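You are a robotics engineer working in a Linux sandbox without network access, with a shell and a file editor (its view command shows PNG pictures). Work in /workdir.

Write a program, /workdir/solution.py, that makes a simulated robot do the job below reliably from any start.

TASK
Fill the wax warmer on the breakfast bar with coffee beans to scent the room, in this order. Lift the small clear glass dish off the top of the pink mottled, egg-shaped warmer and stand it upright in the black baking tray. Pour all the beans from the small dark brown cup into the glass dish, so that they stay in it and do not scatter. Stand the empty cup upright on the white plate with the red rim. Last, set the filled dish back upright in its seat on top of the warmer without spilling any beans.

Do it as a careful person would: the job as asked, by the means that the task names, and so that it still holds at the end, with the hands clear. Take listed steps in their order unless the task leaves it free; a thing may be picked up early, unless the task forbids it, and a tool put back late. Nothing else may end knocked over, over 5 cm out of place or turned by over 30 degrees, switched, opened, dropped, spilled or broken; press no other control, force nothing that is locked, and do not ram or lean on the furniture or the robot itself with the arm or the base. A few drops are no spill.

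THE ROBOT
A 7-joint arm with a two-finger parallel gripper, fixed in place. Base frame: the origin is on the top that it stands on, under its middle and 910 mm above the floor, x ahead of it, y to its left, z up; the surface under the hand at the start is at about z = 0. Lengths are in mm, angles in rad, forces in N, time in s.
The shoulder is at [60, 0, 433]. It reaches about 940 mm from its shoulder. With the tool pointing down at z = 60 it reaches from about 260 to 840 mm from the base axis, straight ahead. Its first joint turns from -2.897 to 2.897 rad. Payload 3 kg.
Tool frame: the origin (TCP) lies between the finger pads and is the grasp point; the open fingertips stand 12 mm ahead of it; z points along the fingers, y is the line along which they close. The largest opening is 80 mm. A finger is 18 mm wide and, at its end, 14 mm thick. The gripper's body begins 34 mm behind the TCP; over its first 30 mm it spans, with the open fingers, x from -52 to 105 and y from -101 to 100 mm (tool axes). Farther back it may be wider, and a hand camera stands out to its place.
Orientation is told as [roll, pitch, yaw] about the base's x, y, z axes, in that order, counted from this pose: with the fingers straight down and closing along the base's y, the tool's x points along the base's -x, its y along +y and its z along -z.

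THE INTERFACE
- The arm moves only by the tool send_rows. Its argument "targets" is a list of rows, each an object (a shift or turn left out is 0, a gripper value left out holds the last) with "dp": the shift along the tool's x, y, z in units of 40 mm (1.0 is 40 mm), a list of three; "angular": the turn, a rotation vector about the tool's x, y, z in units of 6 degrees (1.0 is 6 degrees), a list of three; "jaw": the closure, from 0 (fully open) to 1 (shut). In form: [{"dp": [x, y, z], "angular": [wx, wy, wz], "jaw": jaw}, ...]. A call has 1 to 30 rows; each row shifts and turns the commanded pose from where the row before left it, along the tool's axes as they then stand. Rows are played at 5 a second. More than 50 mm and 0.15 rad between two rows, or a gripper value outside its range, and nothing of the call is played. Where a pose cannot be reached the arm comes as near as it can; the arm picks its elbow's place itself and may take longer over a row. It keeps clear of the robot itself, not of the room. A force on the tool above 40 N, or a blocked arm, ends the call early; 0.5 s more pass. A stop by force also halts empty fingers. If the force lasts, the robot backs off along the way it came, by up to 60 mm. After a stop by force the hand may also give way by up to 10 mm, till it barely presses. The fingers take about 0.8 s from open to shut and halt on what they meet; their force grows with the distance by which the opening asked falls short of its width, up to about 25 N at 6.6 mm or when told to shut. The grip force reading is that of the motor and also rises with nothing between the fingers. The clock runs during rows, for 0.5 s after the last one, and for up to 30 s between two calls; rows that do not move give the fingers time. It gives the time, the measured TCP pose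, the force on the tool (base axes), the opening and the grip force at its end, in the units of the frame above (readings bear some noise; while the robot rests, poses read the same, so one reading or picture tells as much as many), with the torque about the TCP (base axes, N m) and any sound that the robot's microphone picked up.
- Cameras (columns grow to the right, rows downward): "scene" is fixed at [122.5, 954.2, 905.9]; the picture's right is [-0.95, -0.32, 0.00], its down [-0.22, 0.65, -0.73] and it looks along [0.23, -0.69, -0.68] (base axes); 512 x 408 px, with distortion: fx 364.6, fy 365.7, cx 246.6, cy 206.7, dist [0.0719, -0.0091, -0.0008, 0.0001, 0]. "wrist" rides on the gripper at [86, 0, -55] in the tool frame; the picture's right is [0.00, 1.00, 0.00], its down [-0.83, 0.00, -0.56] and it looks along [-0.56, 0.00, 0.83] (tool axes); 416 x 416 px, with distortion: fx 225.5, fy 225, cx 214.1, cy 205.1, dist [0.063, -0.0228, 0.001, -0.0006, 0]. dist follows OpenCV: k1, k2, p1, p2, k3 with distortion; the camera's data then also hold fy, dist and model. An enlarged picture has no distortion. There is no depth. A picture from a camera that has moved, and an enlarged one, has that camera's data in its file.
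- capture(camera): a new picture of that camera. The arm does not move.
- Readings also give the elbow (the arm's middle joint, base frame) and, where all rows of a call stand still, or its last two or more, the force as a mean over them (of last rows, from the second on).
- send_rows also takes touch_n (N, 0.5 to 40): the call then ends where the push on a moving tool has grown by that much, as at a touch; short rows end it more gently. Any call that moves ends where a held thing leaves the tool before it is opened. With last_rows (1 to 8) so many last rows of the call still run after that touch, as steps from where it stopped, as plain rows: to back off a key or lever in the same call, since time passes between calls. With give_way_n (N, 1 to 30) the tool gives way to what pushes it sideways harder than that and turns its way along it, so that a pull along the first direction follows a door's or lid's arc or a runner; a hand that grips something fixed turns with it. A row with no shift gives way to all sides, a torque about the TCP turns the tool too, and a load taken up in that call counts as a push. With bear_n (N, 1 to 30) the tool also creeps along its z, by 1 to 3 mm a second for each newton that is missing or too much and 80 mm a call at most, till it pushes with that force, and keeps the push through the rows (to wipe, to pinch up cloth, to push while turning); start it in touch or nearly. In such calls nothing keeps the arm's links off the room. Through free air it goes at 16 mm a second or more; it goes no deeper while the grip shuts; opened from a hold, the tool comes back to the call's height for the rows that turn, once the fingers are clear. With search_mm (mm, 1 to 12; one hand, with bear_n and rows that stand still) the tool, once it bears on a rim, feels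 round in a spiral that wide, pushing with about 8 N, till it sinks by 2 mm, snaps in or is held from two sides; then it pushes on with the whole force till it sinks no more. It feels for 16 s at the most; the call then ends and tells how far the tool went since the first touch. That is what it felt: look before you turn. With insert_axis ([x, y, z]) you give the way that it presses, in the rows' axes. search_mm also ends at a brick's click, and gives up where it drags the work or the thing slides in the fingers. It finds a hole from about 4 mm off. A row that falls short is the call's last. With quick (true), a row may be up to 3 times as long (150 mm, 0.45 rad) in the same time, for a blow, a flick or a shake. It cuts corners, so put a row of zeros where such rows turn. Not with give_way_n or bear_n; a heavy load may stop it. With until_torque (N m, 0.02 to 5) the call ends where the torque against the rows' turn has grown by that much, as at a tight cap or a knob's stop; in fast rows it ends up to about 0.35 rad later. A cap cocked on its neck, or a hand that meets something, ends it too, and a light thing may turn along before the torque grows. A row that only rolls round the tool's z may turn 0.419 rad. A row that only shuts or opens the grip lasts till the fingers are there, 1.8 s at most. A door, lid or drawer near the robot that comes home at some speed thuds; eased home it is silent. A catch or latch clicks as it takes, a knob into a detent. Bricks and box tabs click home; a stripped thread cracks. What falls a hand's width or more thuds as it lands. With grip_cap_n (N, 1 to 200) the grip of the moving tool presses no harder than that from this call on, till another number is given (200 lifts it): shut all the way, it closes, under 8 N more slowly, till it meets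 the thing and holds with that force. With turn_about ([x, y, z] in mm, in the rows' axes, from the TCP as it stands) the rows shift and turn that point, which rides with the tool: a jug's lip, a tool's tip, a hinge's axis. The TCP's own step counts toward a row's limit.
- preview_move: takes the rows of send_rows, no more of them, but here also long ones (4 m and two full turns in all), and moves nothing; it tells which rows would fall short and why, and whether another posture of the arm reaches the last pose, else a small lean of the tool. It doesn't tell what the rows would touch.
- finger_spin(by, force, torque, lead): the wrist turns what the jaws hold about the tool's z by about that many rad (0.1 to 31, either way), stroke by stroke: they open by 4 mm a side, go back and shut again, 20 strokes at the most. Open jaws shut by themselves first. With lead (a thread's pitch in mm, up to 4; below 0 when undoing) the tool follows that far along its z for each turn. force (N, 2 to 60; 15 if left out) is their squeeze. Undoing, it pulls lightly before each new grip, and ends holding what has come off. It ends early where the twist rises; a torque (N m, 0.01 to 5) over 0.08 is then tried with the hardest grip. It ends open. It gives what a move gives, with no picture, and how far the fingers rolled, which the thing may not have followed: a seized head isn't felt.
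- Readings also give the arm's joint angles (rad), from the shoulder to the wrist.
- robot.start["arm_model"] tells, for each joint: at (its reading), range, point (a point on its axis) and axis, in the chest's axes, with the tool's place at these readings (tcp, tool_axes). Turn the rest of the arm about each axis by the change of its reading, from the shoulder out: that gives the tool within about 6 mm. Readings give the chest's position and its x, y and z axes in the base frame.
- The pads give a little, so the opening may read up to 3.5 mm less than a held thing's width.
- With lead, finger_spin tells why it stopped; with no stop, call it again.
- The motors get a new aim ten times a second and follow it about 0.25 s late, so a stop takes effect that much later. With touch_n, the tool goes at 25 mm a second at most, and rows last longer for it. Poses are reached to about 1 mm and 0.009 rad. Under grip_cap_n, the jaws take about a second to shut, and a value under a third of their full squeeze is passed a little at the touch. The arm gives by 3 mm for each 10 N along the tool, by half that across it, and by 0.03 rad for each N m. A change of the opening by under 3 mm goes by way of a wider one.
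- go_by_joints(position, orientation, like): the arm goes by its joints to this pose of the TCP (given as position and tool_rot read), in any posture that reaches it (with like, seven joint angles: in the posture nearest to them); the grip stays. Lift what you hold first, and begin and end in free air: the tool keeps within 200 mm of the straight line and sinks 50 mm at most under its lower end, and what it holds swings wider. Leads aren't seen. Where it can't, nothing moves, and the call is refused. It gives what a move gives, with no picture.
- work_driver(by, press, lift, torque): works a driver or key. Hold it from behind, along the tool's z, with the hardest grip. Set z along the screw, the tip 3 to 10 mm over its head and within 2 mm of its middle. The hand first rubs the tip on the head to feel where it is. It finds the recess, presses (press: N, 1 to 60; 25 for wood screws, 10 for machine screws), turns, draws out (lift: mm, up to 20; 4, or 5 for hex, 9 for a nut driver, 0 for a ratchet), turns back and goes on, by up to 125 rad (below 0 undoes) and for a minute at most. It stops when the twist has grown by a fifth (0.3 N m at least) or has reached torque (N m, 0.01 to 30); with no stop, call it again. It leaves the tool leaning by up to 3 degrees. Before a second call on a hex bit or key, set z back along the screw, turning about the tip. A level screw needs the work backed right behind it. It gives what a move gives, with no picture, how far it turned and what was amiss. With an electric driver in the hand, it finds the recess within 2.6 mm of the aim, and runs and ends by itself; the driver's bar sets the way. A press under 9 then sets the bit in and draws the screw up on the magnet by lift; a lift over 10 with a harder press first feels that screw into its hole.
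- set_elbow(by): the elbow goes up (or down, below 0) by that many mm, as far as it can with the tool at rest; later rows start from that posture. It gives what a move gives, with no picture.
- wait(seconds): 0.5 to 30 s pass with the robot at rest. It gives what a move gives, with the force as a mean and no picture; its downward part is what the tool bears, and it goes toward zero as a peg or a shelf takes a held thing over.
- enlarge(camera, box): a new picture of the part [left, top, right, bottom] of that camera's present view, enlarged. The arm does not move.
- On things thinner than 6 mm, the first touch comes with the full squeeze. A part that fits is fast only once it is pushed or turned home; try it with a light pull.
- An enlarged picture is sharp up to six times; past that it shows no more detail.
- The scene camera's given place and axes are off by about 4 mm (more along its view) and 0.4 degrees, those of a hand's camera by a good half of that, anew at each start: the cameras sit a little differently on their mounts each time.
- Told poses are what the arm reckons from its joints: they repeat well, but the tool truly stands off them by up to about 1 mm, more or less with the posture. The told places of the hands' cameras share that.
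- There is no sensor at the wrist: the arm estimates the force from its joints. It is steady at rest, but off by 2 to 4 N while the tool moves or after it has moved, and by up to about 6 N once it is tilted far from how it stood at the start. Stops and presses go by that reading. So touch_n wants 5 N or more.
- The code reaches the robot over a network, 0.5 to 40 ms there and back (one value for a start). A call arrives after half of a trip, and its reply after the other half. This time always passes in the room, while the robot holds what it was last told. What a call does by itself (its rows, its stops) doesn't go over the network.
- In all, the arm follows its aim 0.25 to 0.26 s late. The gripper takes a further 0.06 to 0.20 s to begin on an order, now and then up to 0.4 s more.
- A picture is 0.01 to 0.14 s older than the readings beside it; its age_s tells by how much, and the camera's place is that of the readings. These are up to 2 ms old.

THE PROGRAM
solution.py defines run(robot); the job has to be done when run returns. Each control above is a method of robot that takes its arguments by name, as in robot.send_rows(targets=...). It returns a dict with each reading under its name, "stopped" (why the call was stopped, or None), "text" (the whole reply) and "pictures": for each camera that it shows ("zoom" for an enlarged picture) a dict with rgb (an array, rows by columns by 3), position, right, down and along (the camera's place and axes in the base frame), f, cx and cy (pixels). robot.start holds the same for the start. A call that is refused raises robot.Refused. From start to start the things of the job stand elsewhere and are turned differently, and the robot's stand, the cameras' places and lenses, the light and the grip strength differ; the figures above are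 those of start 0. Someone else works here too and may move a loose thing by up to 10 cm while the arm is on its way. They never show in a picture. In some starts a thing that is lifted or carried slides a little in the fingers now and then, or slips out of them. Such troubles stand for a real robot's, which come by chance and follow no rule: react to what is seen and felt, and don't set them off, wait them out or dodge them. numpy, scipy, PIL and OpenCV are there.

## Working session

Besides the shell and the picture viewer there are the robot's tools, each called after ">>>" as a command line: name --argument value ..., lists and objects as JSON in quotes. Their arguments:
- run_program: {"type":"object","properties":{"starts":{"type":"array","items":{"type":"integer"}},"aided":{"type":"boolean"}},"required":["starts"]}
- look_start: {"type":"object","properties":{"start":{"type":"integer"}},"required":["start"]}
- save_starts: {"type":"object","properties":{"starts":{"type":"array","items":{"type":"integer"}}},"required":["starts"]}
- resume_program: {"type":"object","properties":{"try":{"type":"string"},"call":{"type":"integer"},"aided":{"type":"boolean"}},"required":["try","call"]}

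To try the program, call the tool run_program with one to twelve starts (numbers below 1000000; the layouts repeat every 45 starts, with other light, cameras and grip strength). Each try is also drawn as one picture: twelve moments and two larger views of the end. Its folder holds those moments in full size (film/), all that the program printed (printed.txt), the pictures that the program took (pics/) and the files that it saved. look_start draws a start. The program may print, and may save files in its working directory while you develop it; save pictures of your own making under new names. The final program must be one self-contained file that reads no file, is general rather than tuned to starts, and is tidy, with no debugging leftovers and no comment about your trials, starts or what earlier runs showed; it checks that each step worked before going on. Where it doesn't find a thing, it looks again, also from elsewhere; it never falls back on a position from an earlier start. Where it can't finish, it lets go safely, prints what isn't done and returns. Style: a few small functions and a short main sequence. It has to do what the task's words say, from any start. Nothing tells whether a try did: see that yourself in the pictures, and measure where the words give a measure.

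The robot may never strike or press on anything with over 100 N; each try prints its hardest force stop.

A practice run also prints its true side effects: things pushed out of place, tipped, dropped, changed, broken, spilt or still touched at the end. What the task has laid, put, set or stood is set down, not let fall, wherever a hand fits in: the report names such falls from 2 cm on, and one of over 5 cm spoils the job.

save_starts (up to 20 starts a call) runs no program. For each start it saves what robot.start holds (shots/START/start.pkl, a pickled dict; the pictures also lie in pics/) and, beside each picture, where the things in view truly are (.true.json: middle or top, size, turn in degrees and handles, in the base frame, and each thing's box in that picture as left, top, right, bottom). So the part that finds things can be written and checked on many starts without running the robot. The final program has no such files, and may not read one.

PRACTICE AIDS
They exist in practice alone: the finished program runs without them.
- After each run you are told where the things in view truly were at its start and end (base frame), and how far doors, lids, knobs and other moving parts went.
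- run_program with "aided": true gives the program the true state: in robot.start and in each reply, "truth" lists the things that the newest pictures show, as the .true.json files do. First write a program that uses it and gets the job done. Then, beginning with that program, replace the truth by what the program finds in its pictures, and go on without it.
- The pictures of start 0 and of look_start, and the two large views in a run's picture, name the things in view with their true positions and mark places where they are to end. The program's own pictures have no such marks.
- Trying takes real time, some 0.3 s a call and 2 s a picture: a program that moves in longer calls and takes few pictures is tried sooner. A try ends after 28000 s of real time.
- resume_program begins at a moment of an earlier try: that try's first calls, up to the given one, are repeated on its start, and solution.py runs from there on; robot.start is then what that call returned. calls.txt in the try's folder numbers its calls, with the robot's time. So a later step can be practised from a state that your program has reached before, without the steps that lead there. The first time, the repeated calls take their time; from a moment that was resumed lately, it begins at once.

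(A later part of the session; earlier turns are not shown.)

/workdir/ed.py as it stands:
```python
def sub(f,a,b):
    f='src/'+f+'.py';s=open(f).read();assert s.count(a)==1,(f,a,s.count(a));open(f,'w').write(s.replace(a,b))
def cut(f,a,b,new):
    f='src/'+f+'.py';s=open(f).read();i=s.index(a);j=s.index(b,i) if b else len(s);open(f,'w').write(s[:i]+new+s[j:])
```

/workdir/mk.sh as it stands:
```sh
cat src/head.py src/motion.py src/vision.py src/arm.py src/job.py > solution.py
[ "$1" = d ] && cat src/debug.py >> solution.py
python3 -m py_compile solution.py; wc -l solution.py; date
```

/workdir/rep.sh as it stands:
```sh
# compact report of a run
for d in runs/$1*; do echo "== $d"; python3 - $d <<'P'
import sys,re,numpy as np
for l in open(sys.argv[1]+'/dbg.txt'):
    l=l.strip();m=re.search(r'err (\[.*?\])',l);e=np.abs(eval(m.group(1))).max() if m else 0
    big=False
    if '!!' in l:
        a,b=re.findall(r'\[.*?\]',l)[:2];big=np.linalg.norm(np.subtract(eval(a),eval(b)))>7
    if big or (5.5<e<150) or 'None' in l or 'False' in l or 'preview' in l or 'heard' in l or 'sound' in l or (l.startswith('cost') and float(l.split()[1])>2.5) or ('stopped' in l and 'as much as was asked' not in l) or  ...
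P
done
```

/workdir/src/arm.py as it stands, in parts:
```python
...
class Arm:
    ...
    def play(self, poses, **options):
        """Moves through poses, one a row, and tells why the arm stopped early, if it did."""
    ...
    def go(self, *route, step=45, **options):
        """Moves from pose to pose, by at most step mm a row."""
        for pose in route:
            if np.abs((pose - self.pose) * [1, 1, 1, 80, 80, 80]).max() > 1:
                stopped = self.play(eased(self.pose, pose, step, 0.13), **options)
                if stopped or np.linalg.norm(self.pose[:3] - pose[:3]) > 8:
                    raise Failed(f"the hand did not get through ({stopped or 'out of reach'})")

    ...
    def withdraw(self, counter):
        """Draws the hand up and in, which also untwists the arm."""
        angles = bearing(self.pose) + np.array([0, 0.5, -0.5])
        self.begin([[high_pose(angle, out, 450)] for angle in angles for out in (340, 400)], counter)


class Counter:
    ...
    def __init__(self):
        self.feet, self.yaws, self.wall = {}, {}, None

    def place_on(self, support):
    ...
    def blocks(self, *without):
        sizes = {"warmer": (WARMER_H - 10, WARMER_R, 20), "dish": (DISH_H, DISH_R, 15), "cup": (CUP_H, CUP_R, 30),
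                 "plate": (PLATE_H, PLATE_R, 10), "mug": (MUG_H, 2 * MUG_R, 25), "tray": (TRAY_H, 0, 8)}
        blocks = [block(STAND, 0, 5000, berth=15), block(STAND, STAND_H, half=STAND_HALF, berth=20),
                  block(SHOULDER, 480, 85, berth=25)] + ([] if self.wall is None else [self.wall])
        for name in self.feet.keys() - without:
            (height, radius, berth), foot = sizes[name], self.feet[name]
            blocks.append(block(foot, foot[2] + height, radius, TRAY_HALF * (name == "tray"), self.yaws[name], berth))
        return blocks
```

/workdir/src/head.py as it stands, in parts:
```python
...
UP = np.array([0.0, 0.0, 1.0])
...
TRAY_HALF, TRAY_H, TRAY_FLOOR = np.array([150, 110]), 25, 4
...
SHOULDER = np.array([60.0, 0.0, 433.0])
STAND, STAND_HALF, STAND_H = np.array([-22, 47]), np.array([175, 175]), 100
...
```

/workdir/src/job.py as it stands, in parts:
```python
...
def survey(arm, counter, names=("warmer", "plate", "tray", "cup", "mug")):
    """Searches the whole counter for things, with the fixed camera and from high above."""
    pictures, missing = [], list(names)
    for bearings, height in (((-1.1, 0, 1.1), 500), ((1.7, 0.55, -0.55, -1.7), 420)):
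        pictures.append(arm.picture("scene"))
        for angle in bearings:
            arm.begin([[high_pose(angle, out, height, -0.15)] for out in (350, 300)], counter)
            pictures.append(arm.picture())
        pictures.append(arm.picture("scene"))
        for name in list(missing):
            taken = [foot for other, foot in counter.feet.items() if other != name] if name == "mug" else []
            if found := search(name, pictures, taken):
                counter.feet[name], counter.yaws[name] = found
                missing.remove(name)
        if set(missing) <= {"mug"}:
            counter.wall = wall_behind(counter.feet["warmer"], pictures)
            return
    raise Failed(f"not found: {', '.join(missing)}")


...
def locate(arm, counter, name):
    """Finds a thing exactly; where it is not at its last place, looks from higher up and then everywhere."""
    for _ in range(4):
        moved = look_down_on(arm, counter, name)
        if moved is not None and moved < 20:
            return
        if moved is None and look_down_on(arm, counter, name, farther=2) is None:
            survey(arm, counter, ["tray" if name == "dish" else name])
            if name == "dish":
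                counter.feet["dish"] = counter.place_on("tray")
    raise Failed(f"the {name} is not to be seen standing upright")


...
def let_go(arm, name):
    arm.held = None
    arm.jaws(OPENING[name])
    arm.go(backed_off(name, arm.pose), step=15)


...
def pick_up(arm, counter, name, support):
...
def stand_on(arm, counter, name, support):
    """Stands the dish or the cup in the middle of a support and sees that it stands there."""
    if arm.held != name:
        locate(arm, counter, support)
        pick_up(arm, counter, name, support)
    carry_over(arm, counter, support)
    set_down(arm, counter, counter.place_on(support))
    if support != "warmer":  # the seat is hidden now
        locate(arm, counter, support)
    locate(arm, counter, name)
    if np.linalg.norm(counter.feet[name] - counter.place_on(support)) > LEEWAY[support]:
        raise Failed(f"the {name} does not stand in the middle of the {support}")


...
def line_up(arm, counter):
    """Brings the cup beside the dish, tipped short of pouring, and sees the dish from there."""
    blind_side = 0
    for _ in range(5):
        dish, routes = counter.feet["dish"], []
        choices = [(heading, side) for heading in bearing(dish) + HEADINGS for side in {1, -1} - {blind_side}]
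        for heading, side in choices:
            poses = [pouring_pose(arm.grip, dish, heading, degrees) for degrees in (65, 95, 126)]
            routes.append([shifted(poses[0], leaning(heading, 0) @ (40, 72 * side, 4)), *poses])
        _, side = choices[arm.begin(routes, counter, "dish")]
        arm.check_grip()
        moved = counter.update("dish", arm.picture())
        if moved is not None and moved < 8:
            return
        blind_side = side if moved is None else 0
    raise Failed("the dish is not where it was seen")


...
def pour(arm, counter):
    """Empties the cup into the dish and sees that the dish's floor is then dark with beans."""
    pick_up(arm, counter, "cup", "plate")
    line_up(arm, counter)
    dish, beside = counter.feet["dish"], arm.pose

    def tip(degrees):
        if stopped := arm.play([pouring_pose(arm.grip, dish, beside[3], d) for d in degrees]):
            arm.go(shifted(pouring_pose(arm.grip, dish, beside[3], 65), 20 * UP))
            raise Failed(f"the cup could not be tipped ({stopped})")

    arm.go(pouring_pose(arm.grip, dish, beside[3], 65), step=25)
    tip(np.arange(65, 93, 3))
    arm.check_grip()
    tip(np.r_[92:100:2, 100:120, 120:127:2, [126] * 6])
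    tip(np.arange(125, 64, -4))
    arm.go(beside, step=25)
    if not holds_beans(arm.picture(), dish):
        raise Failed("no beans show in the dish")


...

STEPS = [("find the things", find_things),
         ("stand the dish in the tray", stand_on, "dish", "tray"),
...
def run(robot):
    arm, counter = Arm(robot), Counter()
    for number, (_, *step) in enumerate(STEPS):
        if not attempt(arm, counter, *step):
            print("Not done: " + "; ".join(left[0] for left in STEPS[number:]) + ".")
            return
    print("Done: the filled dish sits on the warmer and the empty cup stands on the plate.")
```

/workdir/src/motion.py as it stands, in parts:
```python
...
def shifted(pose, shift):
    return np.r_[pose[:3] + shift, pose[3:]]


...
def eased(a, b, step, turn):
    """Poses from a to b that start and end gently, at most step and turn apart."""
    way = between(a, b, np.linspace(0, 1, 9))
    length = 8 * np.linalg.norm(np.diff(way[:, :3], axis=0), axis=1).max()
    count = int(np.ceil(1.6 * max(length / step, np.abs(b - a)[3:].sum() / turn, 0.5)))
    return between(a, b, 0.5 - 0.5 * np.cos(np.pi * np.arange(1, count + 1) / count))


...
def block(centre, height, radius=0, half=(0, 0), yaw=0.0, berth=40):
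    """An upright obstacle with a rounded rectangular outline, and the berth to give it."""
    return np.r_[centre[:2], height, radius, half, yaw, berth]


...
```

```bash
cd /workdir && sh rep.sh 012; ls runs | tail -5; cat runs/012_start33/dbg.txt | cut -c1-220
```

```text
== runs/012_start21
   cost 8.81 n 25
   cost 3.74 n 59
   cpu 27.357728574
== runs/012_start33
   cost 8.82 n 75
   !! MOVED dish [243.0, 252.0, 24.0] [189.0, 217.0, 24.0] tilt 0 call 53 hand was [279, 301, 270] now [276.6, 301.1, 80.6]
   @update dish pic 54 moved 56.0 scores [0.03, 0.4] err [8.9, 5.6]
   !! MOVED dish [188.0, 216.0, 24.0] [172.0, 205.0, 24.0] tilt 0 call 55 hand was [277, 301, 81] now None
   cost 5.4 n 69
   cost 8.79 n 60
   cost 3.98 n 49
   cpu 40.108190878
== runs/012_start9
   cost 8.83 n 105
   @grip dish pic 42 0.3 [2.1, 38.7, 34.8] 0.0 err [2.0, 3.4, -5.8] lean -0.0 0
   cost 3.86 n 58
   cpu 26.887088868
011_start41
011_start9
012_start21
012_start33
012_start9
   cost 0.05 n 10
3 6.9 [233, -307, 500] [-62, -9, 0] F [2, 1, 0] w 80.0 q [0.3, -1.1, -0.9, 2.3, -0.7, 1.8, 0.8]    
4 8.0 [219, -312, 500] [-63, -8, 0] F [1, 1, 0] w 80.0 q [0.2, -1.1, -0.9, 2.3, -0.7, 1.8, 0.7]    
6 10.2 [219, -312, 500] [-63, -8, 0] F [0, 0, -1] w 80.0 q [-1.0, -0.6, -0.1, 2.4, -0.1, 1.4, 0.0]  ELBOW  
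   cost 0.02 n 10
8 13.5 [411, -1, 500] [0, -9, 0] F [-1, -2, 1] w 80.0 q [-0.4, -0.6, 0.3, 2.4, 0.2, 1.5, -0.2]    
9 14.2 [410, 0, 499] [0, -9, 0] F [0, -1, 0] w 80.0 q [-0.4, -0.6, 0.3, 2.4, 0.2, 1.5, -0.2]    
   cost 0.02 n 10
12 17.6 [218, 312, 498] [63, -9, -1] F [0, -1, 0] w 80.0 q [0.2, -0.8, 0.7, 2.4, 0.4, 1.5, -0.4]    
13 18.3 [219, 311, 499] [63, -8, 0] F [0, 0, 0] w 80.0 q [0.2, -0.8, 0.7, 2.4, 0.4, 1.5, -0.4]    
   @survey {'warmer': [5.0, -10.0], 'plate': [-1.5, 0.0], 'tray': [-3.5, -3.5], 'cup': [-4.5, -0.8], 'mug': [463.5, -193.2, 0.0]}
16 23.7 [220, 311, 500] [63, -8, 0] F [0, 0, 1] w 80.0 q [0.7, -0.6, 0.3, 2.4, 0.2, 1.5, -0.2]  ELBOW  
   cost 0.05 n 306
18 29.3 [631, 425, 256] [153, -21, 0] F [-1, -1, 0] w 80.0 q [0.6, 0.7, 0.2, 1.6, -0.6, 0.8, -1.6]    
19 30.0 [631, 428, 257] [153, -22, 0] F [0, -2, 0] w 80.0 q [0.6, 0.7, 0.2, 1.6, -0.6, 0.8, -1.5]    
   @update warmer pic 20 moved 11.7 scores [0.47, 0.47] err [-0.2, 0.4]
   cost 0.05 n 285
22 35.5 [271, 298, 272] [55, -22, 0] F [0, 0, 1] w 80.0 q [0.7, -0.1, 0.2, 2.6, 0.0, 1.0, -0.0]    
   @update tray pic 23 moved 6.0 scores [0.62, 0.62] err [1.8, -0.5]
   cost 0.05 n 338
25 43.2 [698, 353, 241] [-71, -22, 0] F [0, 1, -1] w 80.0 q [0.5, 0.8, -0.1, 1.4, 0.6, 1.0, 1.3]    
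26 43.9 [698, 353, 242] [-71, -22, 0] F [0, 1, 0] w 80.0 q [0.5, 0.8, -0.1, 1.4, 0.6, 1.0, 1.3]    
   @update dish pic 27 moved 2.1 scores [0.39, 0.39] err [1.1, -1.2]
28 45.8 [698, 354, 242] [-71, -22, 0] F [1, 0, 0] w 25.6 q [0.5, 0.8, -0.1, 1.4, 0.6, 1.0, 1.4]    
   cost 1.11 n 248
30 52.6 [672, 370, 249] [-12, -30, 6] F [-1, 1, -2] w 25.6 q [0.4, 1.0, 0.1, 0.9, 0.3, 1.6, 0.6]    
   @ahead dish pic 31 True 0.34 [-0.8, 0.6] err [0.8, -0.8]
32 55.9 [672, 372, 194] [-12, -30, 6] F [0, 0, 0] w 25.6 q [0.4, 1.1, 0.1, 0.9, 0.3, 1.5, 0.5]    
   !! MOVED dish [679.0, 410.0, 185.0] [675.0, 410.0, 185.0] tilt 0 call 33 hand was [672, 372, 194] now [671.9, 372.2, 193.5]
33 57.0 [672, 372, 194] [-12, -30, 6] F [0, 0, 0] w 4.0 q [0.4, 1.1, 0.1, 0.9, 0.3, 1.5, 0.5]    
34 58.9 [672, 371, 233] [-12, -30, 6] F [0, 0, -2] w 4.0 q [0.4, 1.0, 0.1, 0.9, 0.3, 1.5, 0.6] inhand [-2, 37, 13] tilt 0   
   @grip dish pic 35 0.2 [0.0, -38.7, 29.0] -30.0 err [4.6, -0.2, -1.2] lean 0.1 0
   cost 8.82 n 75
37 62.7 [342, 350, 227] [54, -30, 6] F [0, 0, 1] w 4.0 q [0.7, 0.3, 0.2, 2.2, -0.0, 1.2, -0.1] inhand [-3, 37, 13] tilt 1   
38 63.4 [342, 350, 229] [55, -30, 6] F [-2, 0, 0] w 4.0 q [0.7, 0.3, 0.2, 2.2, -0.0, 1.2, -0.1] inhand [-3, 37, 13] tilt 1   
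   @update tray pic 39 moved 2.1 scores [0.55, 0.55] err [3.2, 1.0]
40 67.3 [275, 231, 68] [54, -30, 6] F [-2, -1, 0] w 4.0 q [0.6, 0.5, 0.1, 2.5, -0.1, 0.6, -0.1] inhand [-2, 37, 13] tilt 0   
   @grip dish pic 41 0.39 [4.1, -38.7, 31.6] -30.0 err [-0.1, 1.0, -3.2] lean 0.3 0
42 68.3 [276, 234, 59] [54, -30, 6] F [-1, -1, 1] w 4.0 q [0.6, 0.6, 0.1, 2.5, -0.1, 0.6, -0.1] inhand [-2, 37, 13] tilt 1   
43 71.8 [277, 234, 32] [55, -30, 6] F [0, 0, 1] w 4.0 q [0.7, 0.6, 0.1, 2.5, -0.1, 0.6, -0.1] inhand [-1, 37, 12] tilt 2  stopped in row 15: the force on the tool changed by as much as was asked; the commanded pose now l
44 72.8 [277, 234, 32] [54, -30, 6] F [0, 0, 1] w 25.8 q [0.7, 0.7, 0.1, 2.5, -0.1, 0.6, -0.1]    
45 74.5 [277, 234, 88] [54, -30, 6] F [0, 0, 1] w 25.8 q [0.6, 0.5, 0.2, 2.5, -0.1, 0.7, -0.1]    
   cost 0.03 n 309
47 77.1 [325, 288, 300] [54, -30, 6] F [-2, -1, 1] w 25.8 q [0.6, 0.0, 0.2, 2.3, 0.0, 1.3, -0.2]    
48 78.4 [308, 343, 300] [54, -22, 0] F [0, -1, 2] w 25.8 q [0.7, 0.0, 0.3, 2.3, -0.0, 1.1, 0.0]    
49 79.5 [278, 301, 272] [54, -22, 0] F [0, -2, 1] w 25.8 q [0.7, -0.0, 0.3, 2.5, 0.0, 1.0, -0.0]    
   @update tray pic 50 moved 2.1 scores [0.61, 0.61] err [1.8, -0.5]
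   cost 0.03 n 331
52 81.6 [279, 301, 270] [54, -22, 0] F [0, -1, 2] w 25.8 q [0.7, -0.0, 0.3, 2.5, 0.0, 1.0, -0.0]    
   !! MOVED dish [243.0, 252.0, 24.0] [189.0, 217.0, 24.0] tilt 0 call 53 hand was [279, 301, 270] now [276.6, 301.1, 80.6]
53 83.5 [277, 301, 81] [54, -22, 0] F [-1, 0, 2] w 25.8 q [0.7, 0.5, 0.2, 2.5, -0.2, 0.6, 0.1]    
   @update dish pic 54 moved 56.0 scores [0.03, 0.4] err [8.9, 5.6]
   cost 0.01 n 176
   !! MOVED dish [188.0, 216.0, 24.0] [172.0, 205.0, 24.0] tilt 0 call 55 hand was [277, 301, 81] now None
56 86.0 [229, 272, 82] [58, -22, 0] F [0, -2, 1] w 25.8 q [0.8, 0.4, 0.2, 2.6, -0.2, 0.5, 0.2]    
   @update dish pic 57 moved 28.4 scores [0.09, 0.52] err [1.4, 0.6]
   cost 0.08 n 122
59 88.3 [202, 257, 81] [61, -22, 0] F [0, 0, 1] w 25.8 q [0.8, 0.4, 0.2, 2.7, -0.3, 0.4, 0.2]    
   @update dish pic 60 moved 0.4 scores [0.6, 0.6] err [1.3, 0.9]
61 90.4 [202, 258, 111] [61, -22, 0] F [-2, -1, 0] w 25.8 q [0.8, 0.3, 0.3, 2.7, -0.2, 0.5, 0.2]    
   cost 0.06 n 307
63 93.0 [242, 330, 300] [61, -22, 0] F [0, -1, 0] w 25.8 q [0.7, -0.1, 0.4, 2.5, 0.0, 1.1, -0.0]    
64 94.1 [307, 341, 299] [54, -22, 0] F [-1, -2, 0] w 25.8 q [0.6, 0.0, 0.3, 2.4, -0.0, 1.1, 0.0]    
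65 95.2 [276, 300, 273] [54, -22, 0] F [-1, 1, 2] w 25.8 q [0.6, -0.1, 0.3, 2.5, 0.0, 1.0, -0.0]    
   @update tray pic 66 moved 0.0 scores [0.6, 0.6] err [1.8, -0.5]
   cost 0.03 n 124
68 98.9 [203, 258, 81] [61, -22, 0] F [0, 0, 1] w 25.8 q [0.8, 0.4, 0.2, 2.7, -0.3, 0.4, 0.2]    
   @update dish pic 69 moved 0.3 scores [0.62, 0.62] err [1.3, 0.6]
70 100.3 [203, 258, 81] [61, -22, 0] F [0, 0, 1] w 25.8 q [0.8, 0.4, 0.2, 2.7, -0.3, 0.4, 0.2]    
   cost 5.4 n 69
72 107.6 [172, 244, 88] [1, -45, -6] F [0, 1, 1] w 25.8 q [0.4, 0.5, 0.4, 2.6, 0.5, 0.7, 0.4]    
   @ahead dish pic 73 True 0.41 [-0.8, -0.2] err [0.9, 0.4]
74 111.0 [172, 244, 32] [1, -45, -6] F [-1, 1, 2] w 25.8 q [0.5, 0.7, 0.3, 2.6, 0.4, 0.6, 0.4]    
75 112.1 [172, 244, 32] [1, -45, -6] F [-1, 1, 2] w 2.8 q [0.5, 0.7, 0.3, 2.6, 0.4, 0.6, 0.4]    
76 114.8 [218, 275, 72] [1, -45, -6] F [-2, 0, 1] w 2.8 q [0.5, 0.6, 0.3, 2.5, 0.4, 0.8, 0.4] inhand [-6, -37, 11] tilt 2   
   @grip dish pic 77 0.33 [2.2, 38.7, 28.8] -45.0 err [1.0, -0.9, -1.2] lean 0.4 2
   cost 8.79 n 60
79 117.6 [428, 200, 185] [-21, -45, -6] F [-1, 1, -1] w 2.8 q [0.2, 0.4, 0.1, 2.2, 0.4, 1.2, 0.5] inhand [-6, -36, 9] tilt 1   
   @update tray pic 80 moved 2.2 scores [0.55, 0.55] err [4.0, -0.5]
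81 121.6 [260, 287, 68] [-21, -45, -6] F [0, 1, 1] w 2.8 q [0.3, 0.6, 0.3, 2.4, 0.6, 0.7, 0.5] inhand [-6, -36, 10] tilt 2   
   @grip dish pic 82 0.34 [2.6, 38.7, 28.6] -45.0 err [-0.5, -1.3, -1.5] lean 0.3 2
83 122.6 [260, 286, 57] [-21, -45, -6] F [-1, 1, 0] w 2.8 q [0.3, 0.7, 0.3, 2.4, 0.6, 0.7, 0.4] inhand [-6, -37, 10] tilt 1   
84 125.9 [261, 286, 32] [-21, -45, -6] F [0, 2, 2] w 2.8 q [0.4, 0.8, 0.3, 2.4, 0.6, 0.7, 0.4] inhand [-6, -37, 9] tilt 1  stopped in row 14: the force on the tool changed by as much as was asked; the commanded pose now 
85 126.8 [260, 286, 32] [-21, -45, -6] F [-1, 2, 0] w 25.6 q [0.4, 0.8, 0.3, 2.4, 0.6, 0.7, 0.4]    
86 128.5 [260, 286, 87] [-21, -45, -6] F [-1, 1, 0] w 25.6 q [0.3, 0.6, 0.4, 2.5, 0.6, 0.7, 0.5]    
   cost 0.02 n 314
88 133.7 [290, 288, 272] [39, -22, 0] F [0, 0, -1] w 25.6 q [0.5, -0.1, 0.4, 2.6, 0.1, 1.0, 0.1]    
89 134.4 [291, 289, 272] [39, -22, 0] F [0, 0, 0] w 25.6 q [0.5, -0.1, 0.4, 2.5, 0.1, 1.0, 0.1]    
   @update tray pic 90 moved 2.2 scores [0.6, 0.6] err [1.8, -0.5]
   cost 0.03 n 330
92 137.5 [278, 299, 150] [54, -22, 0] F [-1, 0, 0] w 25.6 q [0.5, 0.3, 0.4, 2.5, -0.2, 0.7, 0.1]    
93 138.6 [279, 300, 81] [54, -22, 0] F [-1, 0, 2] w 25.6 q [0.6, 0.5, 0.3, 2.5, -0.3, 0.6, 0.2]    
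   @update dish pic 94 moved 1.9 scores [0.74, 0.74] err [1.5, 0.8]
   cost 0.02 n 427
96 144.0 [609, 45, 163] [46, -21, 0] F [-2, 1, 1] w 25.6 q [0.1, 0.6, 0.0, 2.0, -0.3, 0.9, -0.4]    
   @update cup pic 97 moved 5.4 scores [0.61, 0.61] err [0.3, 1.6]
98 145.5 [609, 46, 162] [45, -21, 0] F [-1, 0, 1] w 79.6 q [0.1, 0.6, 0.0, 2.0, -0.3, 0.9, -0.4]    
   cost 0.09 n 65
100 151.8 [587, -50, 119] [106, 45, 0] F [0, 1, -1] w 79.6 q [-1.0, 1.0, 0.8, 1.9, -0.0, 0.9, -2.2]    
   @ahead cup pic 101 True 0.51 [0.9, 0.9] err [-0.2, 1.9]
102 156.1 [571, 4, 64] [106, 45, 0] F [0, 1, -1] w 79.6 q [-1.0, 1.1, 0.7, 2.0, -0.0, 0.8, -2.2]    
103 157.8 [570, 4, 64] [106, 45, 0] F [0, 0, -1] w 68.2 q [-1.0, 1.1, 0.7, 2.0, -0.0, 0.8, -2.2]    
104 159.7 [572, 4, 102] [106, 45, 0] F [0, 1, -2] w 68.2 q [-1.0, 1.0, 0.8, 2.0, -0.0, 0.8, -2.1] inhand [19, 1, 19] tilt 0   
   @grip cup pic 105 0.6 [0.4, 0.0, 62.6] 43.3 err [0.4, 0.6, 1.4] lean -1.6 0
106 161.4 [572, 5, 102] [106, 45, 0] F [1, 2, -3] w 68.2 q [-0.4, 0.7, 0.2, 2.0, 0.7, 1.0, -2.6] inhand [19, 1, 19] tilt 0 ELBOW  
   cost 0.64 n 38
108 163.9 [567, 4, 300] [106, 45, 0] F [0, 2, -4] w 68.2 q [-0.4, 0.3, 0.2, 2.1, 0.7, 1.3, -2.4] inhand [20, 0, 19] tilt 0   
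109 167.6 [355, 298, 301] [99, -21, 0] F [0, -1, 0] w 68.2 q [0.1, -0.1, 0.8, 2.5, -0.3, 1.0, -0.7] inhand [19, 1, 19] tilt 66   
110 169.7 [317, 259, 98] [99, -22, 0] F [0, -1, 0] w 68.2 q [0.2, 0.5, 0.5, 2.5, -1.0, 0.7, -0.0] inhand [19, 1, 19] tilt 67   
   @grip cup pic 111 0.58 [1.3, 0.0, 63.4] 42.9 err [0.4, 1.0, 0.3] lean 64.6 67
   @update dish pic 112 moved 0.7 scores [0.33, 0.33] err [1.2, 0.1]
113 172.2 [252, 210, 94] [98, -22, 0] F [-1, -1, 0] w 68.2 q [0.2, 0.4, 0.5, 2.7, -1.1, 0.6, 0.1] inhand [19, 0, 18] tilt 67   
114 174.7 [249, 224, 88] [99, -49, 0] F [-1, -2, 1] w 68.2 q [0.5, 0.6, 0.5, 2.4, -0.9, 1.2, 0.1] inhand [19, 0, 18] tilt 94   
   @grip cup pic 115 0.56 [1.7, 0.0, 63.7] 42.4 err [0.3, 0.4, -0.1] lean 91.7 94
116 181.4 [247, 244, 93] [99, -84, 0] F [-1, -4, 3] w 68.2 q [0.8, 1.0, 0.4, 2.0, -0.7, 1.8, 0.1] inhand [19, 1, 19] tilt 128   
117 182.7 [246, 244, 93] [99, -84, 0] F [-1, -4, 3] w 68.2 q [0.8, 1.0, 0.4, 2.0, -0.7, 1.8, 0.1] inhand [19, 1, 18] tilt 128   
118 186.4 [252, 211, 93] [99, -23, 0] F [-1, 0, 0] w 68.2 q [0.2, 0.4, 0.5, 2.7, -1.1, 0.6, 0.1] inhand [19, 1, 19] tilt 67   
119 188.1 [317, 258, 98] [99, -22, 0] F [0, -1, 1] w 68.2 q [0.2, 0.5, 0.6, 2.5, -1.0, 0.7, -0.0] inhand [19, 0, 18] tilt 66   
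121 189.2 [317, 258, 98] [99, -22, 0] F [0, -2, 0] w 68.2 q [0.4, 0.5, 0.4, 2.5, -0.9, 0.6, -0.1] inhand [19, 1, 19] tilt 66 ELBOW  
   cost 3.98 n 49
123 194.7 [313, -257, 238] [145, 43, 0] F [0, 2, -2] w 68.2 q [-1.7, 0.4, 1.0, 2.3, -0.4, 1.4, -3.0] inhand [18, -1, 19] tilt 2   
   @update plate pic 124 moved 1.3 scores [0.34, 0.34] err [-0.3, 0.4]
125 197.4 [220, -190, 108] [145, 42, 0] F [0, 1, -1] w 68.0 q [-1.7, 0.6, 0.7, 2.6, -0.7, 1.0, -2.8] inhand [19, 0, 19] tilt 2   
   @grip cup pic 126 0.57 [0.0, 0.0, 62.6] 42.9 err [-1.1, 0.5, 1.5] lean 0.5 2
127 198.5 [222, -192, 95] [145, 43, 0] F [-1, 2, 0] w 68.0 q [-1.7, 0.6, 0.7, 2.6, -0.7, 1.0, -2.8] inhand [19, 0, 19] tilt 2   
128 201.5 [221, -191, 73] [145, 43, 0] F [0, 1, -1] w 68.0 q [-1.6, 0.7, 0.6, 2.5, -0.7, 1.0, -2.7] inhand [18, 0, 19] tilt 0  stopped in row 13: the force on the tool changed by as much as was asked; the commanded pose 
129 202.6 [221, -191, 73] [145, 43, 0] F [0, 1, 0] w 80.0 q [-1.6, 0.7, 0.6, 2.5, -0.7, 1.0, -2.7]    
130 204.9 [266, -224, 129] [145, 43, 0] F [-2, 2, -1] w 80.0 q [-1.6, 0.6, 0.8, 2.4, -0.6, 1.1, -2.8]    
131 206.3 [267, -223, 129] [145, 43, 0] F [-1, 1, -1] w 80.0 q [-1.1, 0.4, 0.3, 2.5, -0.3, 1.0, -3.1]  ELBOW  
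   cost 0.38 n 163
133 208.8 [320, -280, 300] [145, 43, 0] F [0, 1, 0] w 80.0 q [-1.1, 0.2, 0.4, 2.2, -0.1, 1.5, -3.2]    
134 215.4 [314, -289, 300] [37, 7, 0] F [0, -1, 1] w 80.0 q [-1.3, -0.3, 0.4, 2.7, 0.4, 0.7, -1.8]    
135 221.1 [309, -295, 300] [-50, -21, 0] F [0, 1, 0] w 80.0 q [-1.7, -0.1, 0.8, 2.5, 0.1, 1.1, -0.1]    
136 222.4 [260, -236, 241] [-50, -22, 0] F [-1, 1, -1] w 80.0 q [-1.7, -0.2, 0.8, 2.7, 0.2, 0.9, -0.1]    
   @update plate pic 137 moved 2.2 scores [0.7, 0.7] err [0.5, -1.7]
138 223.3 [260, -237, 242] [-50, -22, 0] F [-1, 1, -1] w 80.0 q [-1.7, -0.2, 0.8, 2.7, 0.2, 0.9, -0.1]  ELBOW  
   cost 0.05 n 159
140 225.2 [309, -296, 301] [-50, -22, 0] F [-1, 2, -1] w 80.0 q [-1.7, -0.1, 0.8, 2.5, 0.1, 1.1, -0.1]    
141 226.9 [260, -236, 170] [-50, -22, 0] F [0, 1, 0] w 80.0 q [-1.7, 0.2, 0.8, 2.7, -0.2, 0.7, 0.1]    
   @update cup pic 142 moved 1.6 scores [0.73, 0.73] err [0.8, -1.7]
143 227.8 [260, -236, 170] [-50, -22, 0] F [0, 1, 0] w 80.0 q [-1.7, 0.2, 0.8, 2.7, -0.2, 0.7, 0.1]  ELBOW  
   cost 0.12 n 318
145 230.2 [309, -294, 301] [-50, -22, 0] F [-1, 1, -1] w 80.0 q [-1.7, -0.1, 0.8, 2.5, 0.1, 1.1, -0.1]    
146 236.7 [632, 294, 297] [-57, -21, 0] F [0, 0, 1] w 80.0 q [-0.4, 0.7, 0.9, 1.8, -0.2, 1.0, 1.5]    
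147 237.8 [625, 314, 300] [-56, -22, 0] F [-1, 0, -1] w 80.0 q [-0.4, 0.7, 0.9, 1.8, -0.2, 1.0, 1.5]    
148 239.1 [712, 360, 257] [-56, -22, 0] F [-1, 2, 0] w 80.0 q [-0.1, 1.0, 0.8, 1.2, -0.3, 1.1, 1.5]    
   @update warmer pic 149 moved 0.3 scores [0.5, 0.5] err [0.0, 0.2]
150 240.6 [712, 361, 258] [-57, -22, 0] F [-1, 1, -1] w 80.0 q [0.2, 0.9, 0.4, 1.2, 0.1, 1.1, 1.4]  ELBOW  
   cost 0.04 n 317
152 245.4 [300, 275, 80] [24, -22, 0] F [-1, 0, 2] w 80.0 q [0.2, 0.6, 0.5, 2.5, -0.3, 0.5, 0.6]    
153 246.1 [300, 276, 81] [24, -22, 0] F [0, 0, 1] w 80.0 q [0.2, 0.6, 0.5, 2.5, -0.3, 0.5, 0.6]    
   @update dish pic 154 moved 0.6 scores [0.74, 0.74] err [1.7, 0.4]
155 248.3 [300, 276, 81] [24, -22, 0] F [-1, 0, 1] w 26.0 q [0.2, 0.6, 0.5, 2.5, -0.3, 0.5, 0.6]    
   cost 1.16 n 266
157 254.0 [335, 317, 300] [24, -22, 0] F [-1, 0, 1] w 26.0 q [0.1, 0.0, 0.7, 2.4, 0.1, 1.1, 0.3]    
158 255.9 [309, 277, 300] [9, -30, 6] F [-2, 1, 0] w 26.0 q [0.0, -0.1, 0.7, 2.5, 0.4, 1.2, 0.2]    
159 258.2 [251, 214, 88] [8, -30, 6] F [-2, 1, 2] w 26.0 q [0.1, 0.5, 0.5, 2.7, 0.2, 0.4, 0.3]    
   @ahead dish pic 160 True 0.56 [-0.1, 0.1] err [1.6, 0.5]
161 261.4 [252, 214, 33] [8, -30, 6] F [-1, 1, 2] w 26.0 q [0.2, 0.7, 0.4, 2.6, 0.1, 0.3, 0.3]    
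162 262.5 [252, 214, 33] [8, -30, 6] F [-2, 1, 3] w 6.8 q [0.2, 0.7, 0.4, 2.6, 0.1, 0.3, 0.3]    
163 264.4 [248, 214, 71] [8, -30, 6] F [-1, 1, -2] w 6.8 q [0.1, 0.5, 0.5, 2.7, 0.1, 0.4, 0.3] inhand [-6, 37, 12] tilt 1   
   @grip dish pic 164 0.38 [-0.2, -38.7, 30.7] -30.0 err [1.0, 0.9, -1.8] lean 0.3 1
   cost 0.13 n 53
166 267.0 [305, 278, 300] [8, -30, 6] F [-2, 0, -2] w 6.8 q [-0.0, -0.1, 0.7, 2.5, 0.4, 1.2, 0.2] inhand [-6, 37, 12] tilt 1   
167 271.1 [625, 279, 300] [-71, -30, 6] F [-1, 2, -1] w 6.8 q [-0.1, 0.4, 0.5, 2.0, 0.5, 0.7, 1.2] inhand [-6, 36, 12] tilt 1   
168 272.4 [701, 317, 241] [-72, -30, 6] F [-1, 0, -2] w 6.8 q [0.0, 0.7, 0.4, 1.6, 0.4, 0.8, 1.3] inhand [-5, 36, 12] tilt 1   
   @update warmer pic 169 moved 0.8 scores [0.56, 0.56] err [0.7, 0.4]
170 274.3 [643, 399, 232] [-72, -30, 6] F [-1, 0, -1] w 6.8 q [0.2, 0.7, 0.4, 1.7, 0.4, 0.6, 1.4] inhand [-5, 36, 12] tilt 1   
171 275.2 [643, 399, 220] [-72, -30, 6] F [0, 1, -2] w 6.8 q [0.2, 0.7, 0.4, 1.7, 0.4, 0.6, 1.4] inhand [-5, 36, 12] tilt 1   
172 278.7 [643, 398, 194] [-72, -30, 6] F [0, 0, 0] w 6.8 q [0.2, 0.8, 0.4, 1.7, 0.4, 0.6, 1.3] inhand [-6, 36, 12] tilt 0  stopped in row 15: the force on the tool changed by as much as was asked; the commanded pose now
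173 279.6 [643, 398, 194] [-72, -30, 6] F [0, 0, -1] w 25.8 q [0.2, 0.8, 0.4, 1.7, 0.4, 0.6, 1.3]    
174 281.3 [642, 398, 250] [-72, -30, 6] F [0, 1, -1] w 25.8 q [0.2, 0.7, 0.4, 1.7, 0.4, 0.6, 1.4]    
   cost 0.01 n 300
176 283.2 [699, 354, 242] [-71, -21, 0] F [0, 1, -1] w 25.8 q [0.2, 0.8, 0.3, 1.5, 0.2, 0.9, 1.5]    
   @update dish pic 177 moved 0.6 scores [0.37, 0.37] err [1.7, -1.2]
   cost 0.07 n 30
179 288.9 [460, 2, 448] [0, 0, 0] F [-1, 0, 0] w 25.8 q [-0.1, -0.5, 0.1, 2.5, 0.1, 1.1, -0.1]    
180 289.6 [460, 2, 450] [0, 0, 0] F [-1, 0, 0] w 25.8 q [-0.1, -0.5, 0.1, 2.5, 0.1, 1.1, -0.0]    
cpu 40.108190878
```

```bash
cd /workdir && cat > e.py <<'E'
from ed import *
sub('arm','''        blocks = [block(STAND, 0, 5000, berth=15), block(STAND, STAND_H, half=STAND_HALF, berth=20),
                  block(SHOULDER, 480, 85, berth=25)] + ([] if self.wall is None else [self.wall])
        for name in self.feet.keys() - without:
            (height, radius, berth), foot = sizes[name], self.feet[name]
            blocks.append(block(foot, foot[2] + height, radius, TRAY_HALF * (name == "tray"), self.yaws[name], berth))
        return blocks
''','''        blocks = dict(self.fixtures)
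        for name, foot in self.feet.items():
            height, radius, berth = sizes[name]
            blocks[name] = block(foot, foot[2] + height, radius, TRAY_HALF * (name == "tray"), self.yaws[name], berth)
        return [blocks[name] for name in blocks if name not in without]
''')
sub('arm','''        self.feet, self.yaws, self.wall = {}, {}, None
''','''        self.feet, self.yaws = {}, {}
        self.fixtures = {"counter": block(STAND, 0, 5000, berth=15), "column": block(SHOULDER, 480, 85, berth=25),
                         "stand": block(STAND, STAND_H, half=STAND_HALF, berth=20)}
''')
sub('job','counter.wall = wall_behind','counter.fixtures["wall"] = wall_behind')
sub('job','''    pick_up(arm, counter, "cup", "plate")
    line_up''','''    if not arm.held:
        pick_up(arm, counter, "cup", "plate")
    line_up''')
sub('job','if arm.held != name:','if not arm.held:')
sub('job','''STEPS = [''','''def give_up(arm, counter):
    """Lowers whatever is still held till it touches, lets go and draws the hand clear."""
    with suppress(Failed, arm.robot.Refused):
        if arm.held:
            arm.go(np.r_[arm.pose[:4], arm.grip[4:]])
            arm.play(eased(arm.pose, shifted(arm.pose, -arm.pose[2] * UP), 5, 0.1), touch_n=5.5)
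            let_go(arm, arm.held)
        arm.withdraw(counter)


STEPS = [''')
sub('job','''            print("Not done''','''            give_up(arm, counter)
            print("Not done''')
sub('job','''    for _ in range(4):
        try:
            step''','''    for _ in range(5):
        try:
            step''')
E
python3 e.py && sh mk.sh d
```

```text
831 solution.py
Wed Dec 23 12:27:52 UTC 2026
```

>>> run_program --starts '[92,107,112,113,116,118,119,120,125,130,131,96]' --aided true

```text
start 92: the program ran to its end; ended at 225 s after 139 calls; force stops 0; side effects: none; picture: runs/013_start92/film.png
truly, at the start (base frame, mm): wax dish middle [190.0, 370.0, 185.0], turned 0.0 degrees; baking tray middle [307.0, -20.0, 13.0], turned 173.0 degrees; coffee bean cup middle [537.0, 124.0, 38.0], turned -162.0 degrees; side plate middle [197.0, -329.0, 12.0], turned -71.0 degrees; glazed cupboard door middle [178.0, 549.0, 697.0], turned to 0.0 degrees (shut 0.0, open 100.0)
truly, at the end (base frame, mm): wax dish middle [190.0, 370.0, 185.0], turned 81.0 degrees; baking tray middle [307.0, -20.0, 13.0], turned 173.0 degrees; coffee bean cup middle [196.0, -331.0, 47.0], turned 157.0 degrees; side plate middle [197.0, -329.0, 12.0], turned -71.0 degrees; wax warmer middle [190.0, 370.0, 83.0], turned 0.0 degrees
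truly, parts that move: glazed cupboard door turns from 0 (shut) to 100 (open) degrees: 0 at the start, 0 to 0 on the way, 0 at the end; wax warmer button slides from 0 (shut) to 3 (open) mm: -0 at the start, -0 to -0 on the way, -0 at the end; odds and ends drawer slides from 0 (shut) to 220 (open) mm: 0 at the start, 0 to 0 on the way, 0 at the end
Done: the filled dish sits on the warmer and the empty cup stands on the plate.

start 107: the program ran to its end; ended at 237 s after 143 calls; force stops 0; side effects: none; picture: runs/013_start107/film.png
truly, at the start (base frame, mm): wax dish middle [190.0, 670.0, 185.0], turned 0.0 degrees; baking tray middle [166.0, 380.0, 13.0], turned -4.0 degrees; coffee bean cup middle [566.0, 534.0, 38.0], turned -99.0 degrees; side plate middle [299.0, -94.0, 12.0], turned 29.0 degrees
truly, at the end (base frame, mm): wax dish middle [190.0, 670.0, 185.0], turned 8.0 degrees; baking tray middle [166.0, 380.0, 13.0], turned -4.0 degrees; coffee bean cup middle [300.0, -95.0, 47.0], turned -54.0 degrees; side plate middle [299.0, -94.0, 12.0], turned 29.0 degrees
truly, parts that move: wax warmer button slides from 0 (shut) to 3 (open) mm: -0 at the start, -0 to -0 on the way, -0 at the end; odds and ends drawer slides from 0 (shut) to 220 (open) mm: 0 at the start, 0 to 0 on the way, 0 at the end; glazed cupboard door turns from 0 (shut) to 100 (open) degrees: 0 at the start, 0 to 0 on the way, 0 at the end
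Done: the filled dish sits on the warmer and the empty cup stands on the plate.

start 112: the program ran to its end; ended at 243 s after 140 calls; force stops 0; side effects: none; picture: runs/013_start112/film.png
truly, at the start (base frame, mm): wax dish middle [679.0, 410.0, 185.0], turned -45.0 degrees; baking tray middle [332.0, 157.0, 13.0], turned -49.0 degrees; coffee bean cup middle [725.0, -76.0, 38.0], turned -24.0 degrees; side plate middle [142.0, -192.0, 12.0], turned -30.0 degrees
truly, at the end (base frame, mm): wax dish middle [677.0, 411.0, 185.0], turned -74.0 degrees; baking tray middle [332.0, 157.0, 13.0], turned -49.0 degrees; coffee bean cup middle [144.0, -192.0, 47.0], turned 50.0 degrees; side plate middle [142.0, -192.0, 12.0], turned -30.0 degrees
truly, parts that move: wax warmer button slides from 0 (shut) to 3 (open) mm: -0 at the start, -0 to -0 on the way, -0 at the end; odds and ends drawer slides from 0 (shut) to 220 (open) mm: 0 at the start, 0 to 0 on the way, 0 at the end
Done: the filled dish sits on the warmer and the empty cup stands on the plate.

start 113: the program ran to its end; ended at 238 s after 135 calls; force stops 0; side effects: none; picture: runs/013_start113/film.png
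truly, at the start (base frame, mm): wax dish middle [679.0, 410.0, 185.0], turned -45.0 degrees; baking tray middle [310.0, 178.0, 13.0], turned -10.0 degrees; coffee bean cup middle [659.0, 69.0, 38.0], turned 158.0 degrees; side plate middle [288.0, -258.0, 12.0], turned -36.0 degrees
truly, at the end (base frame, mm): wax dish middle [680.0, 411.0, 185.0], turned -38.0 degrees; baking tray middle [310.0, 178.0, 13.0], turned -10.0 degrees; coffee bean cup middle [288.0, -258.0, 47.0], turned 165.0 degrees; side plate middle [288.0, -258.0, 12.0], turned -36.0 degrees
truly, parts that move: wax warmer button slides from 0 (shut) to 3 (open) mm: -0 at the start, -0 to -0 on the way, -0 at the end; odds and ends drawer slides from 0 (shut) to 220 (open) mm: 0 at the start, 0 to 0 on the way, 0 at the end
Done: the filled dish sits on the warmer and the empty cup stands on the plate.

start 116: the program ran to its end; ended at 272 s after 164 calls; force stops 0; side effects: none; picture: runs/013_start116/film.png
truly, at the start (base frame, mm): wax dish middle [260.0, -820.0, 185.0], turned 180.0 degrees; baking tray middle [476.0, -393.0, 13.0], turned -79.0 degrees; coffee bean cup middle [27.0, -522.0, 38.0], turned 132.0 degrees; side plate middle [266.0, -25.0, 12.0], turned -47.0 degrees
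truly, at the end (base frame, mm): wax dish middle [261.0, -819.0, 185.0], turned 140.0 degrees; baking tray middle [476.0, -393.0, 13.0], turned -79.0 degrees; coffee bean cup middle [266.0, -24.0, 47.0], turned -32.0 degrees; side plate middle [266.0, -25.0, 12.0], turned -47.0 degrees
truly, parts that move: odds and ends drawer slides from 0 (shut) to 220 (open) mm: 0 at the start, 0 to 0 on the way, 0 at the end; wax warmer button slides from 0 (shut) to 3 (open) mm: -0 at the start, -0 to -0 on the way, -0 at the end
Trouble: the dish does not stand in the middle of the warmer.
Done: the filled dish sits on the warmer and the empty cup stands on the plate.

start 118: the program ran to its end; ended at 236 s after 140 calls; force stops 0; side effects: none; picture: runs/013_start118/film.png
truly, at the start (base frame, mm): wax dish middle [920.0, 260.0, 185.0], turned -90.0 degrees; baking tray middle [559.0, 291.0, 13.0], turned 63.0 degrees; coffee bean cup middle [464.0, 11.0, 38.0], turned -105.0 degrees; side plate middle [263.0, 260.0, 12.0], turned 84.0 degrees
truly, at the end (base frame, mm): wax dish middle [917.0, 259.0, 185.0], turned -125.0 degrees; baking tray middle [559.0, 291.0, 13.0], turned 63.0 degrees; coffee bean cup middle [263.0, 259.0, 47.0], turned -93.0 degrees; side plate middle [263.0, 260.0, 12.0], turned 84.0 degrees
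truly, parts that move: wax warmer button slides from 0 (shut) to 3 (open) mm: -0 at the start, -0 to -0 on the way, -0 at the end; odds and ends drawer slides from 0 (shut) to 220 (open) mm: 0 at the start, 0 to 0 on the way, 0 at the end; glazed cupboard door turns from 0 (shut) to 100 (open) degrees: 0 at the start, 0 to 0 on the way, 0 at the end
Done: the filled dish sits on the warmer and the empty cup stands on the plate.

start 119: the program ran to its end; ended at 236 s after 137 calls; force stops 0; side effects: none; picture: runs/013_start119/film.png
truly, at the start (base frame, mm): wax dish middle [749.0, 481.0, 185.0], turned -45.0 degrees; baking tray middle [272.0, 275.0, 13.0], turned 51.0 degrees; coffee bean cup middle [706.0, 344.0, 38.0], turned 87.0 degrees; side plate middle [290.0, -181.0, 12.0], turned -41.0 degrees
truly, at the end (base frame, mm): wax dish middle [750.0, 481.0, 185.0], turned -122.0 degrees; baking tray middle [272.0, 275.0, 13.0], turned 51.0 degrees; coffee bean cup middle [291.0, -181.0, 47.0], turned 141.0 degrees; side plate middle [290.0, -181.0, 12.0], turned -41.0 degrees
truly, parts that move: wax warmer button slides from 0 (shut) to 3 (open) mm: -0 at the start, -0 to -0 on the way, -0 at the end; odds and ends drawer slides from 0 (shut) to 220 (open) mm: 0 at the start, 0 to 0 on the way, 0 at the end
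Done: the filled dish sits on the warmer and the empty cup stands on the plate.

start 120: the program ran to its end; ended at 207 s after 126 calls; force stops 0; side effects: none; picture: runs/013_start120/film.png
truly, at the start (base frame, mm): wax dish middle [260.0, -820.0, 185.0], turned 180.0 degrees; baking tray middle [361.0, -484.0, 13.0], turned -81.0 degrees; coffee bean cup middle [-8.0, -669.0, 38.0], turned -117.0 degrees; side plate middle [431.0, -177.0, 12.0], turned 15.0 degrees
truly, at the end (base frame, mm): wax dish middle [257.0, -821.0, 185.0], turned 127.0 degrees; baking tray middle [361.0, -484.0, 13.0], turned -81.0 degrees; coffee bean cup middle [432.0, -178.0, 47.0], turned -15.0 degrees; side plate middle [431.0, -177.0, 12.0], turned 15.0 degrees
truly, parts that move: odds and ends drawer slides from 0 (shut) to 220 (open) mm: 0 at the start, 0 to 0 on the way, 0 at the end; wax warmer button slides from 0 (shut) to 3 (open) mm: -0 at the start, -0 to -0 on the way, -0 at the end
Done: the filled dish sits on the warmer and the empty cup stands on the plate.

start 125: the program ran to its end; ended at 230 s after 138 calls; force stops 0; side effects: none; picture: runs/013_start125/film.png
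truly, at the start (base frame, mm): wax dish middle [820.0, 260.0, 185.0], turned -90.0 degrees; baking tray middle [395.0, 473.0, 13.0], turned -96.0 degrees; coffee bean cup middle [397.0, 4.0, 38.0], turned -65.0 degrees; side plate middle [66.0, 389.0, 12.0], turned 145.0 degrees
truly, at the end (base frame, mm): wax dish middle [820.0, 262.0, 185.0], turned -34.0 degrees; baking tray middle [395.0, 473.0, 13.0], turned -96.0 degrees; coffee bean cup middle [64.0, 386.0, 47.0], turned 8.0 degrees; side plate middle [66.0, 389.0, 12.0], turned 145.0 degrees
truly, parts that move: wax warmer button slides from 0 (shut) to 3 (open) mm: -0 at the start, -0 to -0 on the way, -0 at the end; odds and ends drawer slides from 0 (shut) to 220 (open) mm: 0 at the start, 0 to 0 on the way, 0 at the end
Done: the filled dish sits on the warmer and the empty cup stands on the plate.

start 130: the program ran to its end; ended at 262 s after 156 calls; force stops 0; side effects: none; picture: runs/013_start130/film.png
truly, at the start (base frame, mm): wax dish middle [749.0, 552.0, 185.0], turned -45.0 degrees; baking tray middle [420.0, 407.0, 13.0], turned 156.0 degrees; coffee bean cup middle [752.0, 285.0, 38.0], turned 26.0 degrees; side plate middle [274.0, 67.0, 12.0], turned -143.0 degrees
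truly, at the end (base frame, mm): wax dish middle [749.0, 553.0, 185.0], turned -103.0 degrees; baking tray middle [420.0, 407.0, 13.0], turned 156.0 degrees; coffee bean cup middle [273.0, 66.0, 47.0], turned 136.0 degrees; side plate middle [274.0, 67.0, 12.0], turned -143.0 degrees
truly, parts that move: wax warmer button slides from 0 (shut) to 3 (open) mm: -0 at the start, -0 to -0 on the way, -0 at the end; odds and ends drawer slides from 0 (shut) to 220 (open) mm: 0 at the start, 0 to 0 on the way, 0 at the end; glazed cupboard door turns from 0 (shut) to 100 (open) degrees: 0 at the start, 0 to 0 on the way, 0 at the end
Trouble: the cup slipped out of the fingers.
Done: the filled dish sits on the warmer and the empty cup stands on the plate.

start 131: the program ran to its end; ended at 284 s after 182 calls; force stops 0; side effects: none; picture: runs/013_start131/film.png
truly, at the start (base frame, mm): wax dish middle [622.0, -467.0, 185.0], turned -135.0 degrees; baking tray middle [434.0, -228.0, 13.0], turned -114.0 degrees; coffee bean cup middle [231.0, -525.0, 38.0], turned 154.0 degrees; side plate middle [271.0, 128.0, 12.0], turned 118.0 degrees
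truly, at the end (base frame, mm): wax dish middle [622.0, -469.0, 185.0], turned -129.0 degrees; baking tray middle [434.0, -228.0, 13.0], turned -114.0 degrees; coffee bean cup middle [270.0, 128.0, 47.0], turned 3.0 degrees; side plate middle [271.0, 128.0, 12.0], turned 118.0 degrees
truly, parts that move: odds and ends drawer slides from 0 (shut) to 220 (open) mm: 0 at the start, 0 to 0 on the way, 0 at the end; wax warmer button slides from 0 (shut) to 3 (open) mm: -0 at the start, -0 to -0 on the way, -0 at the end; glazed cupboard door turns from 0 (shut) to 100 (open) degrees: 0 at the start, 0 to 0 on the way, 0 at the end
Trouble: the dish does not stand in the middle of the tray.
Done: the filled dish sits on the warmer and the empty cup stands on the plate.

start 96: the program ran to its end; ended at 250 s after 158 calls; force stops 0; side effects: none; picture: runs/013_start96/film.png
truly, at the start (base frame, mm): wax dish middle [920.0, 160.0, 185.0], turned -90.0 degrees; baking tray middle [575.0, 324.0, 13.0], turned 145.0 degrees; coffee bean cup middle [675.0, 56.0, 38.0], turned 145.0 degrees; side plate middle [209.0, 317.0, 12.0], turned 30.0 degrees
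truly, at the end (base frame, mm): wax dish middle [920.0, 159.0, 185.0], turned -133.0 degrees; baking tray middle [575.0, 324.0, 13.0], turned 145.0 degrees; coffee bean cup middle [211.0, 317.0, 47.0], turned -124.0 degrees; side plate middle [209.0, 317.0, 12.0], turned 30.0 degrees
truly, parts that move: odds and ends drawer slides from 0 (shut) to 220 (open) mm: 0 at the start, 0 to 0 on the way, 0 at the end; glazed cupboard door turns from 0 (shut) to 100 (open) degrees: 0 at the start, 0 to 0 on the way, 0 at the end; wax warmer button slides from 0 (shut) to 3 (open) mm: -0 at the start, -0 to -0 on the way, -0 at the end
Trouble: the cup slipped out of the fingers.
Done: the filled dish sits on the warmer and the empty cup stands on the plate.
```

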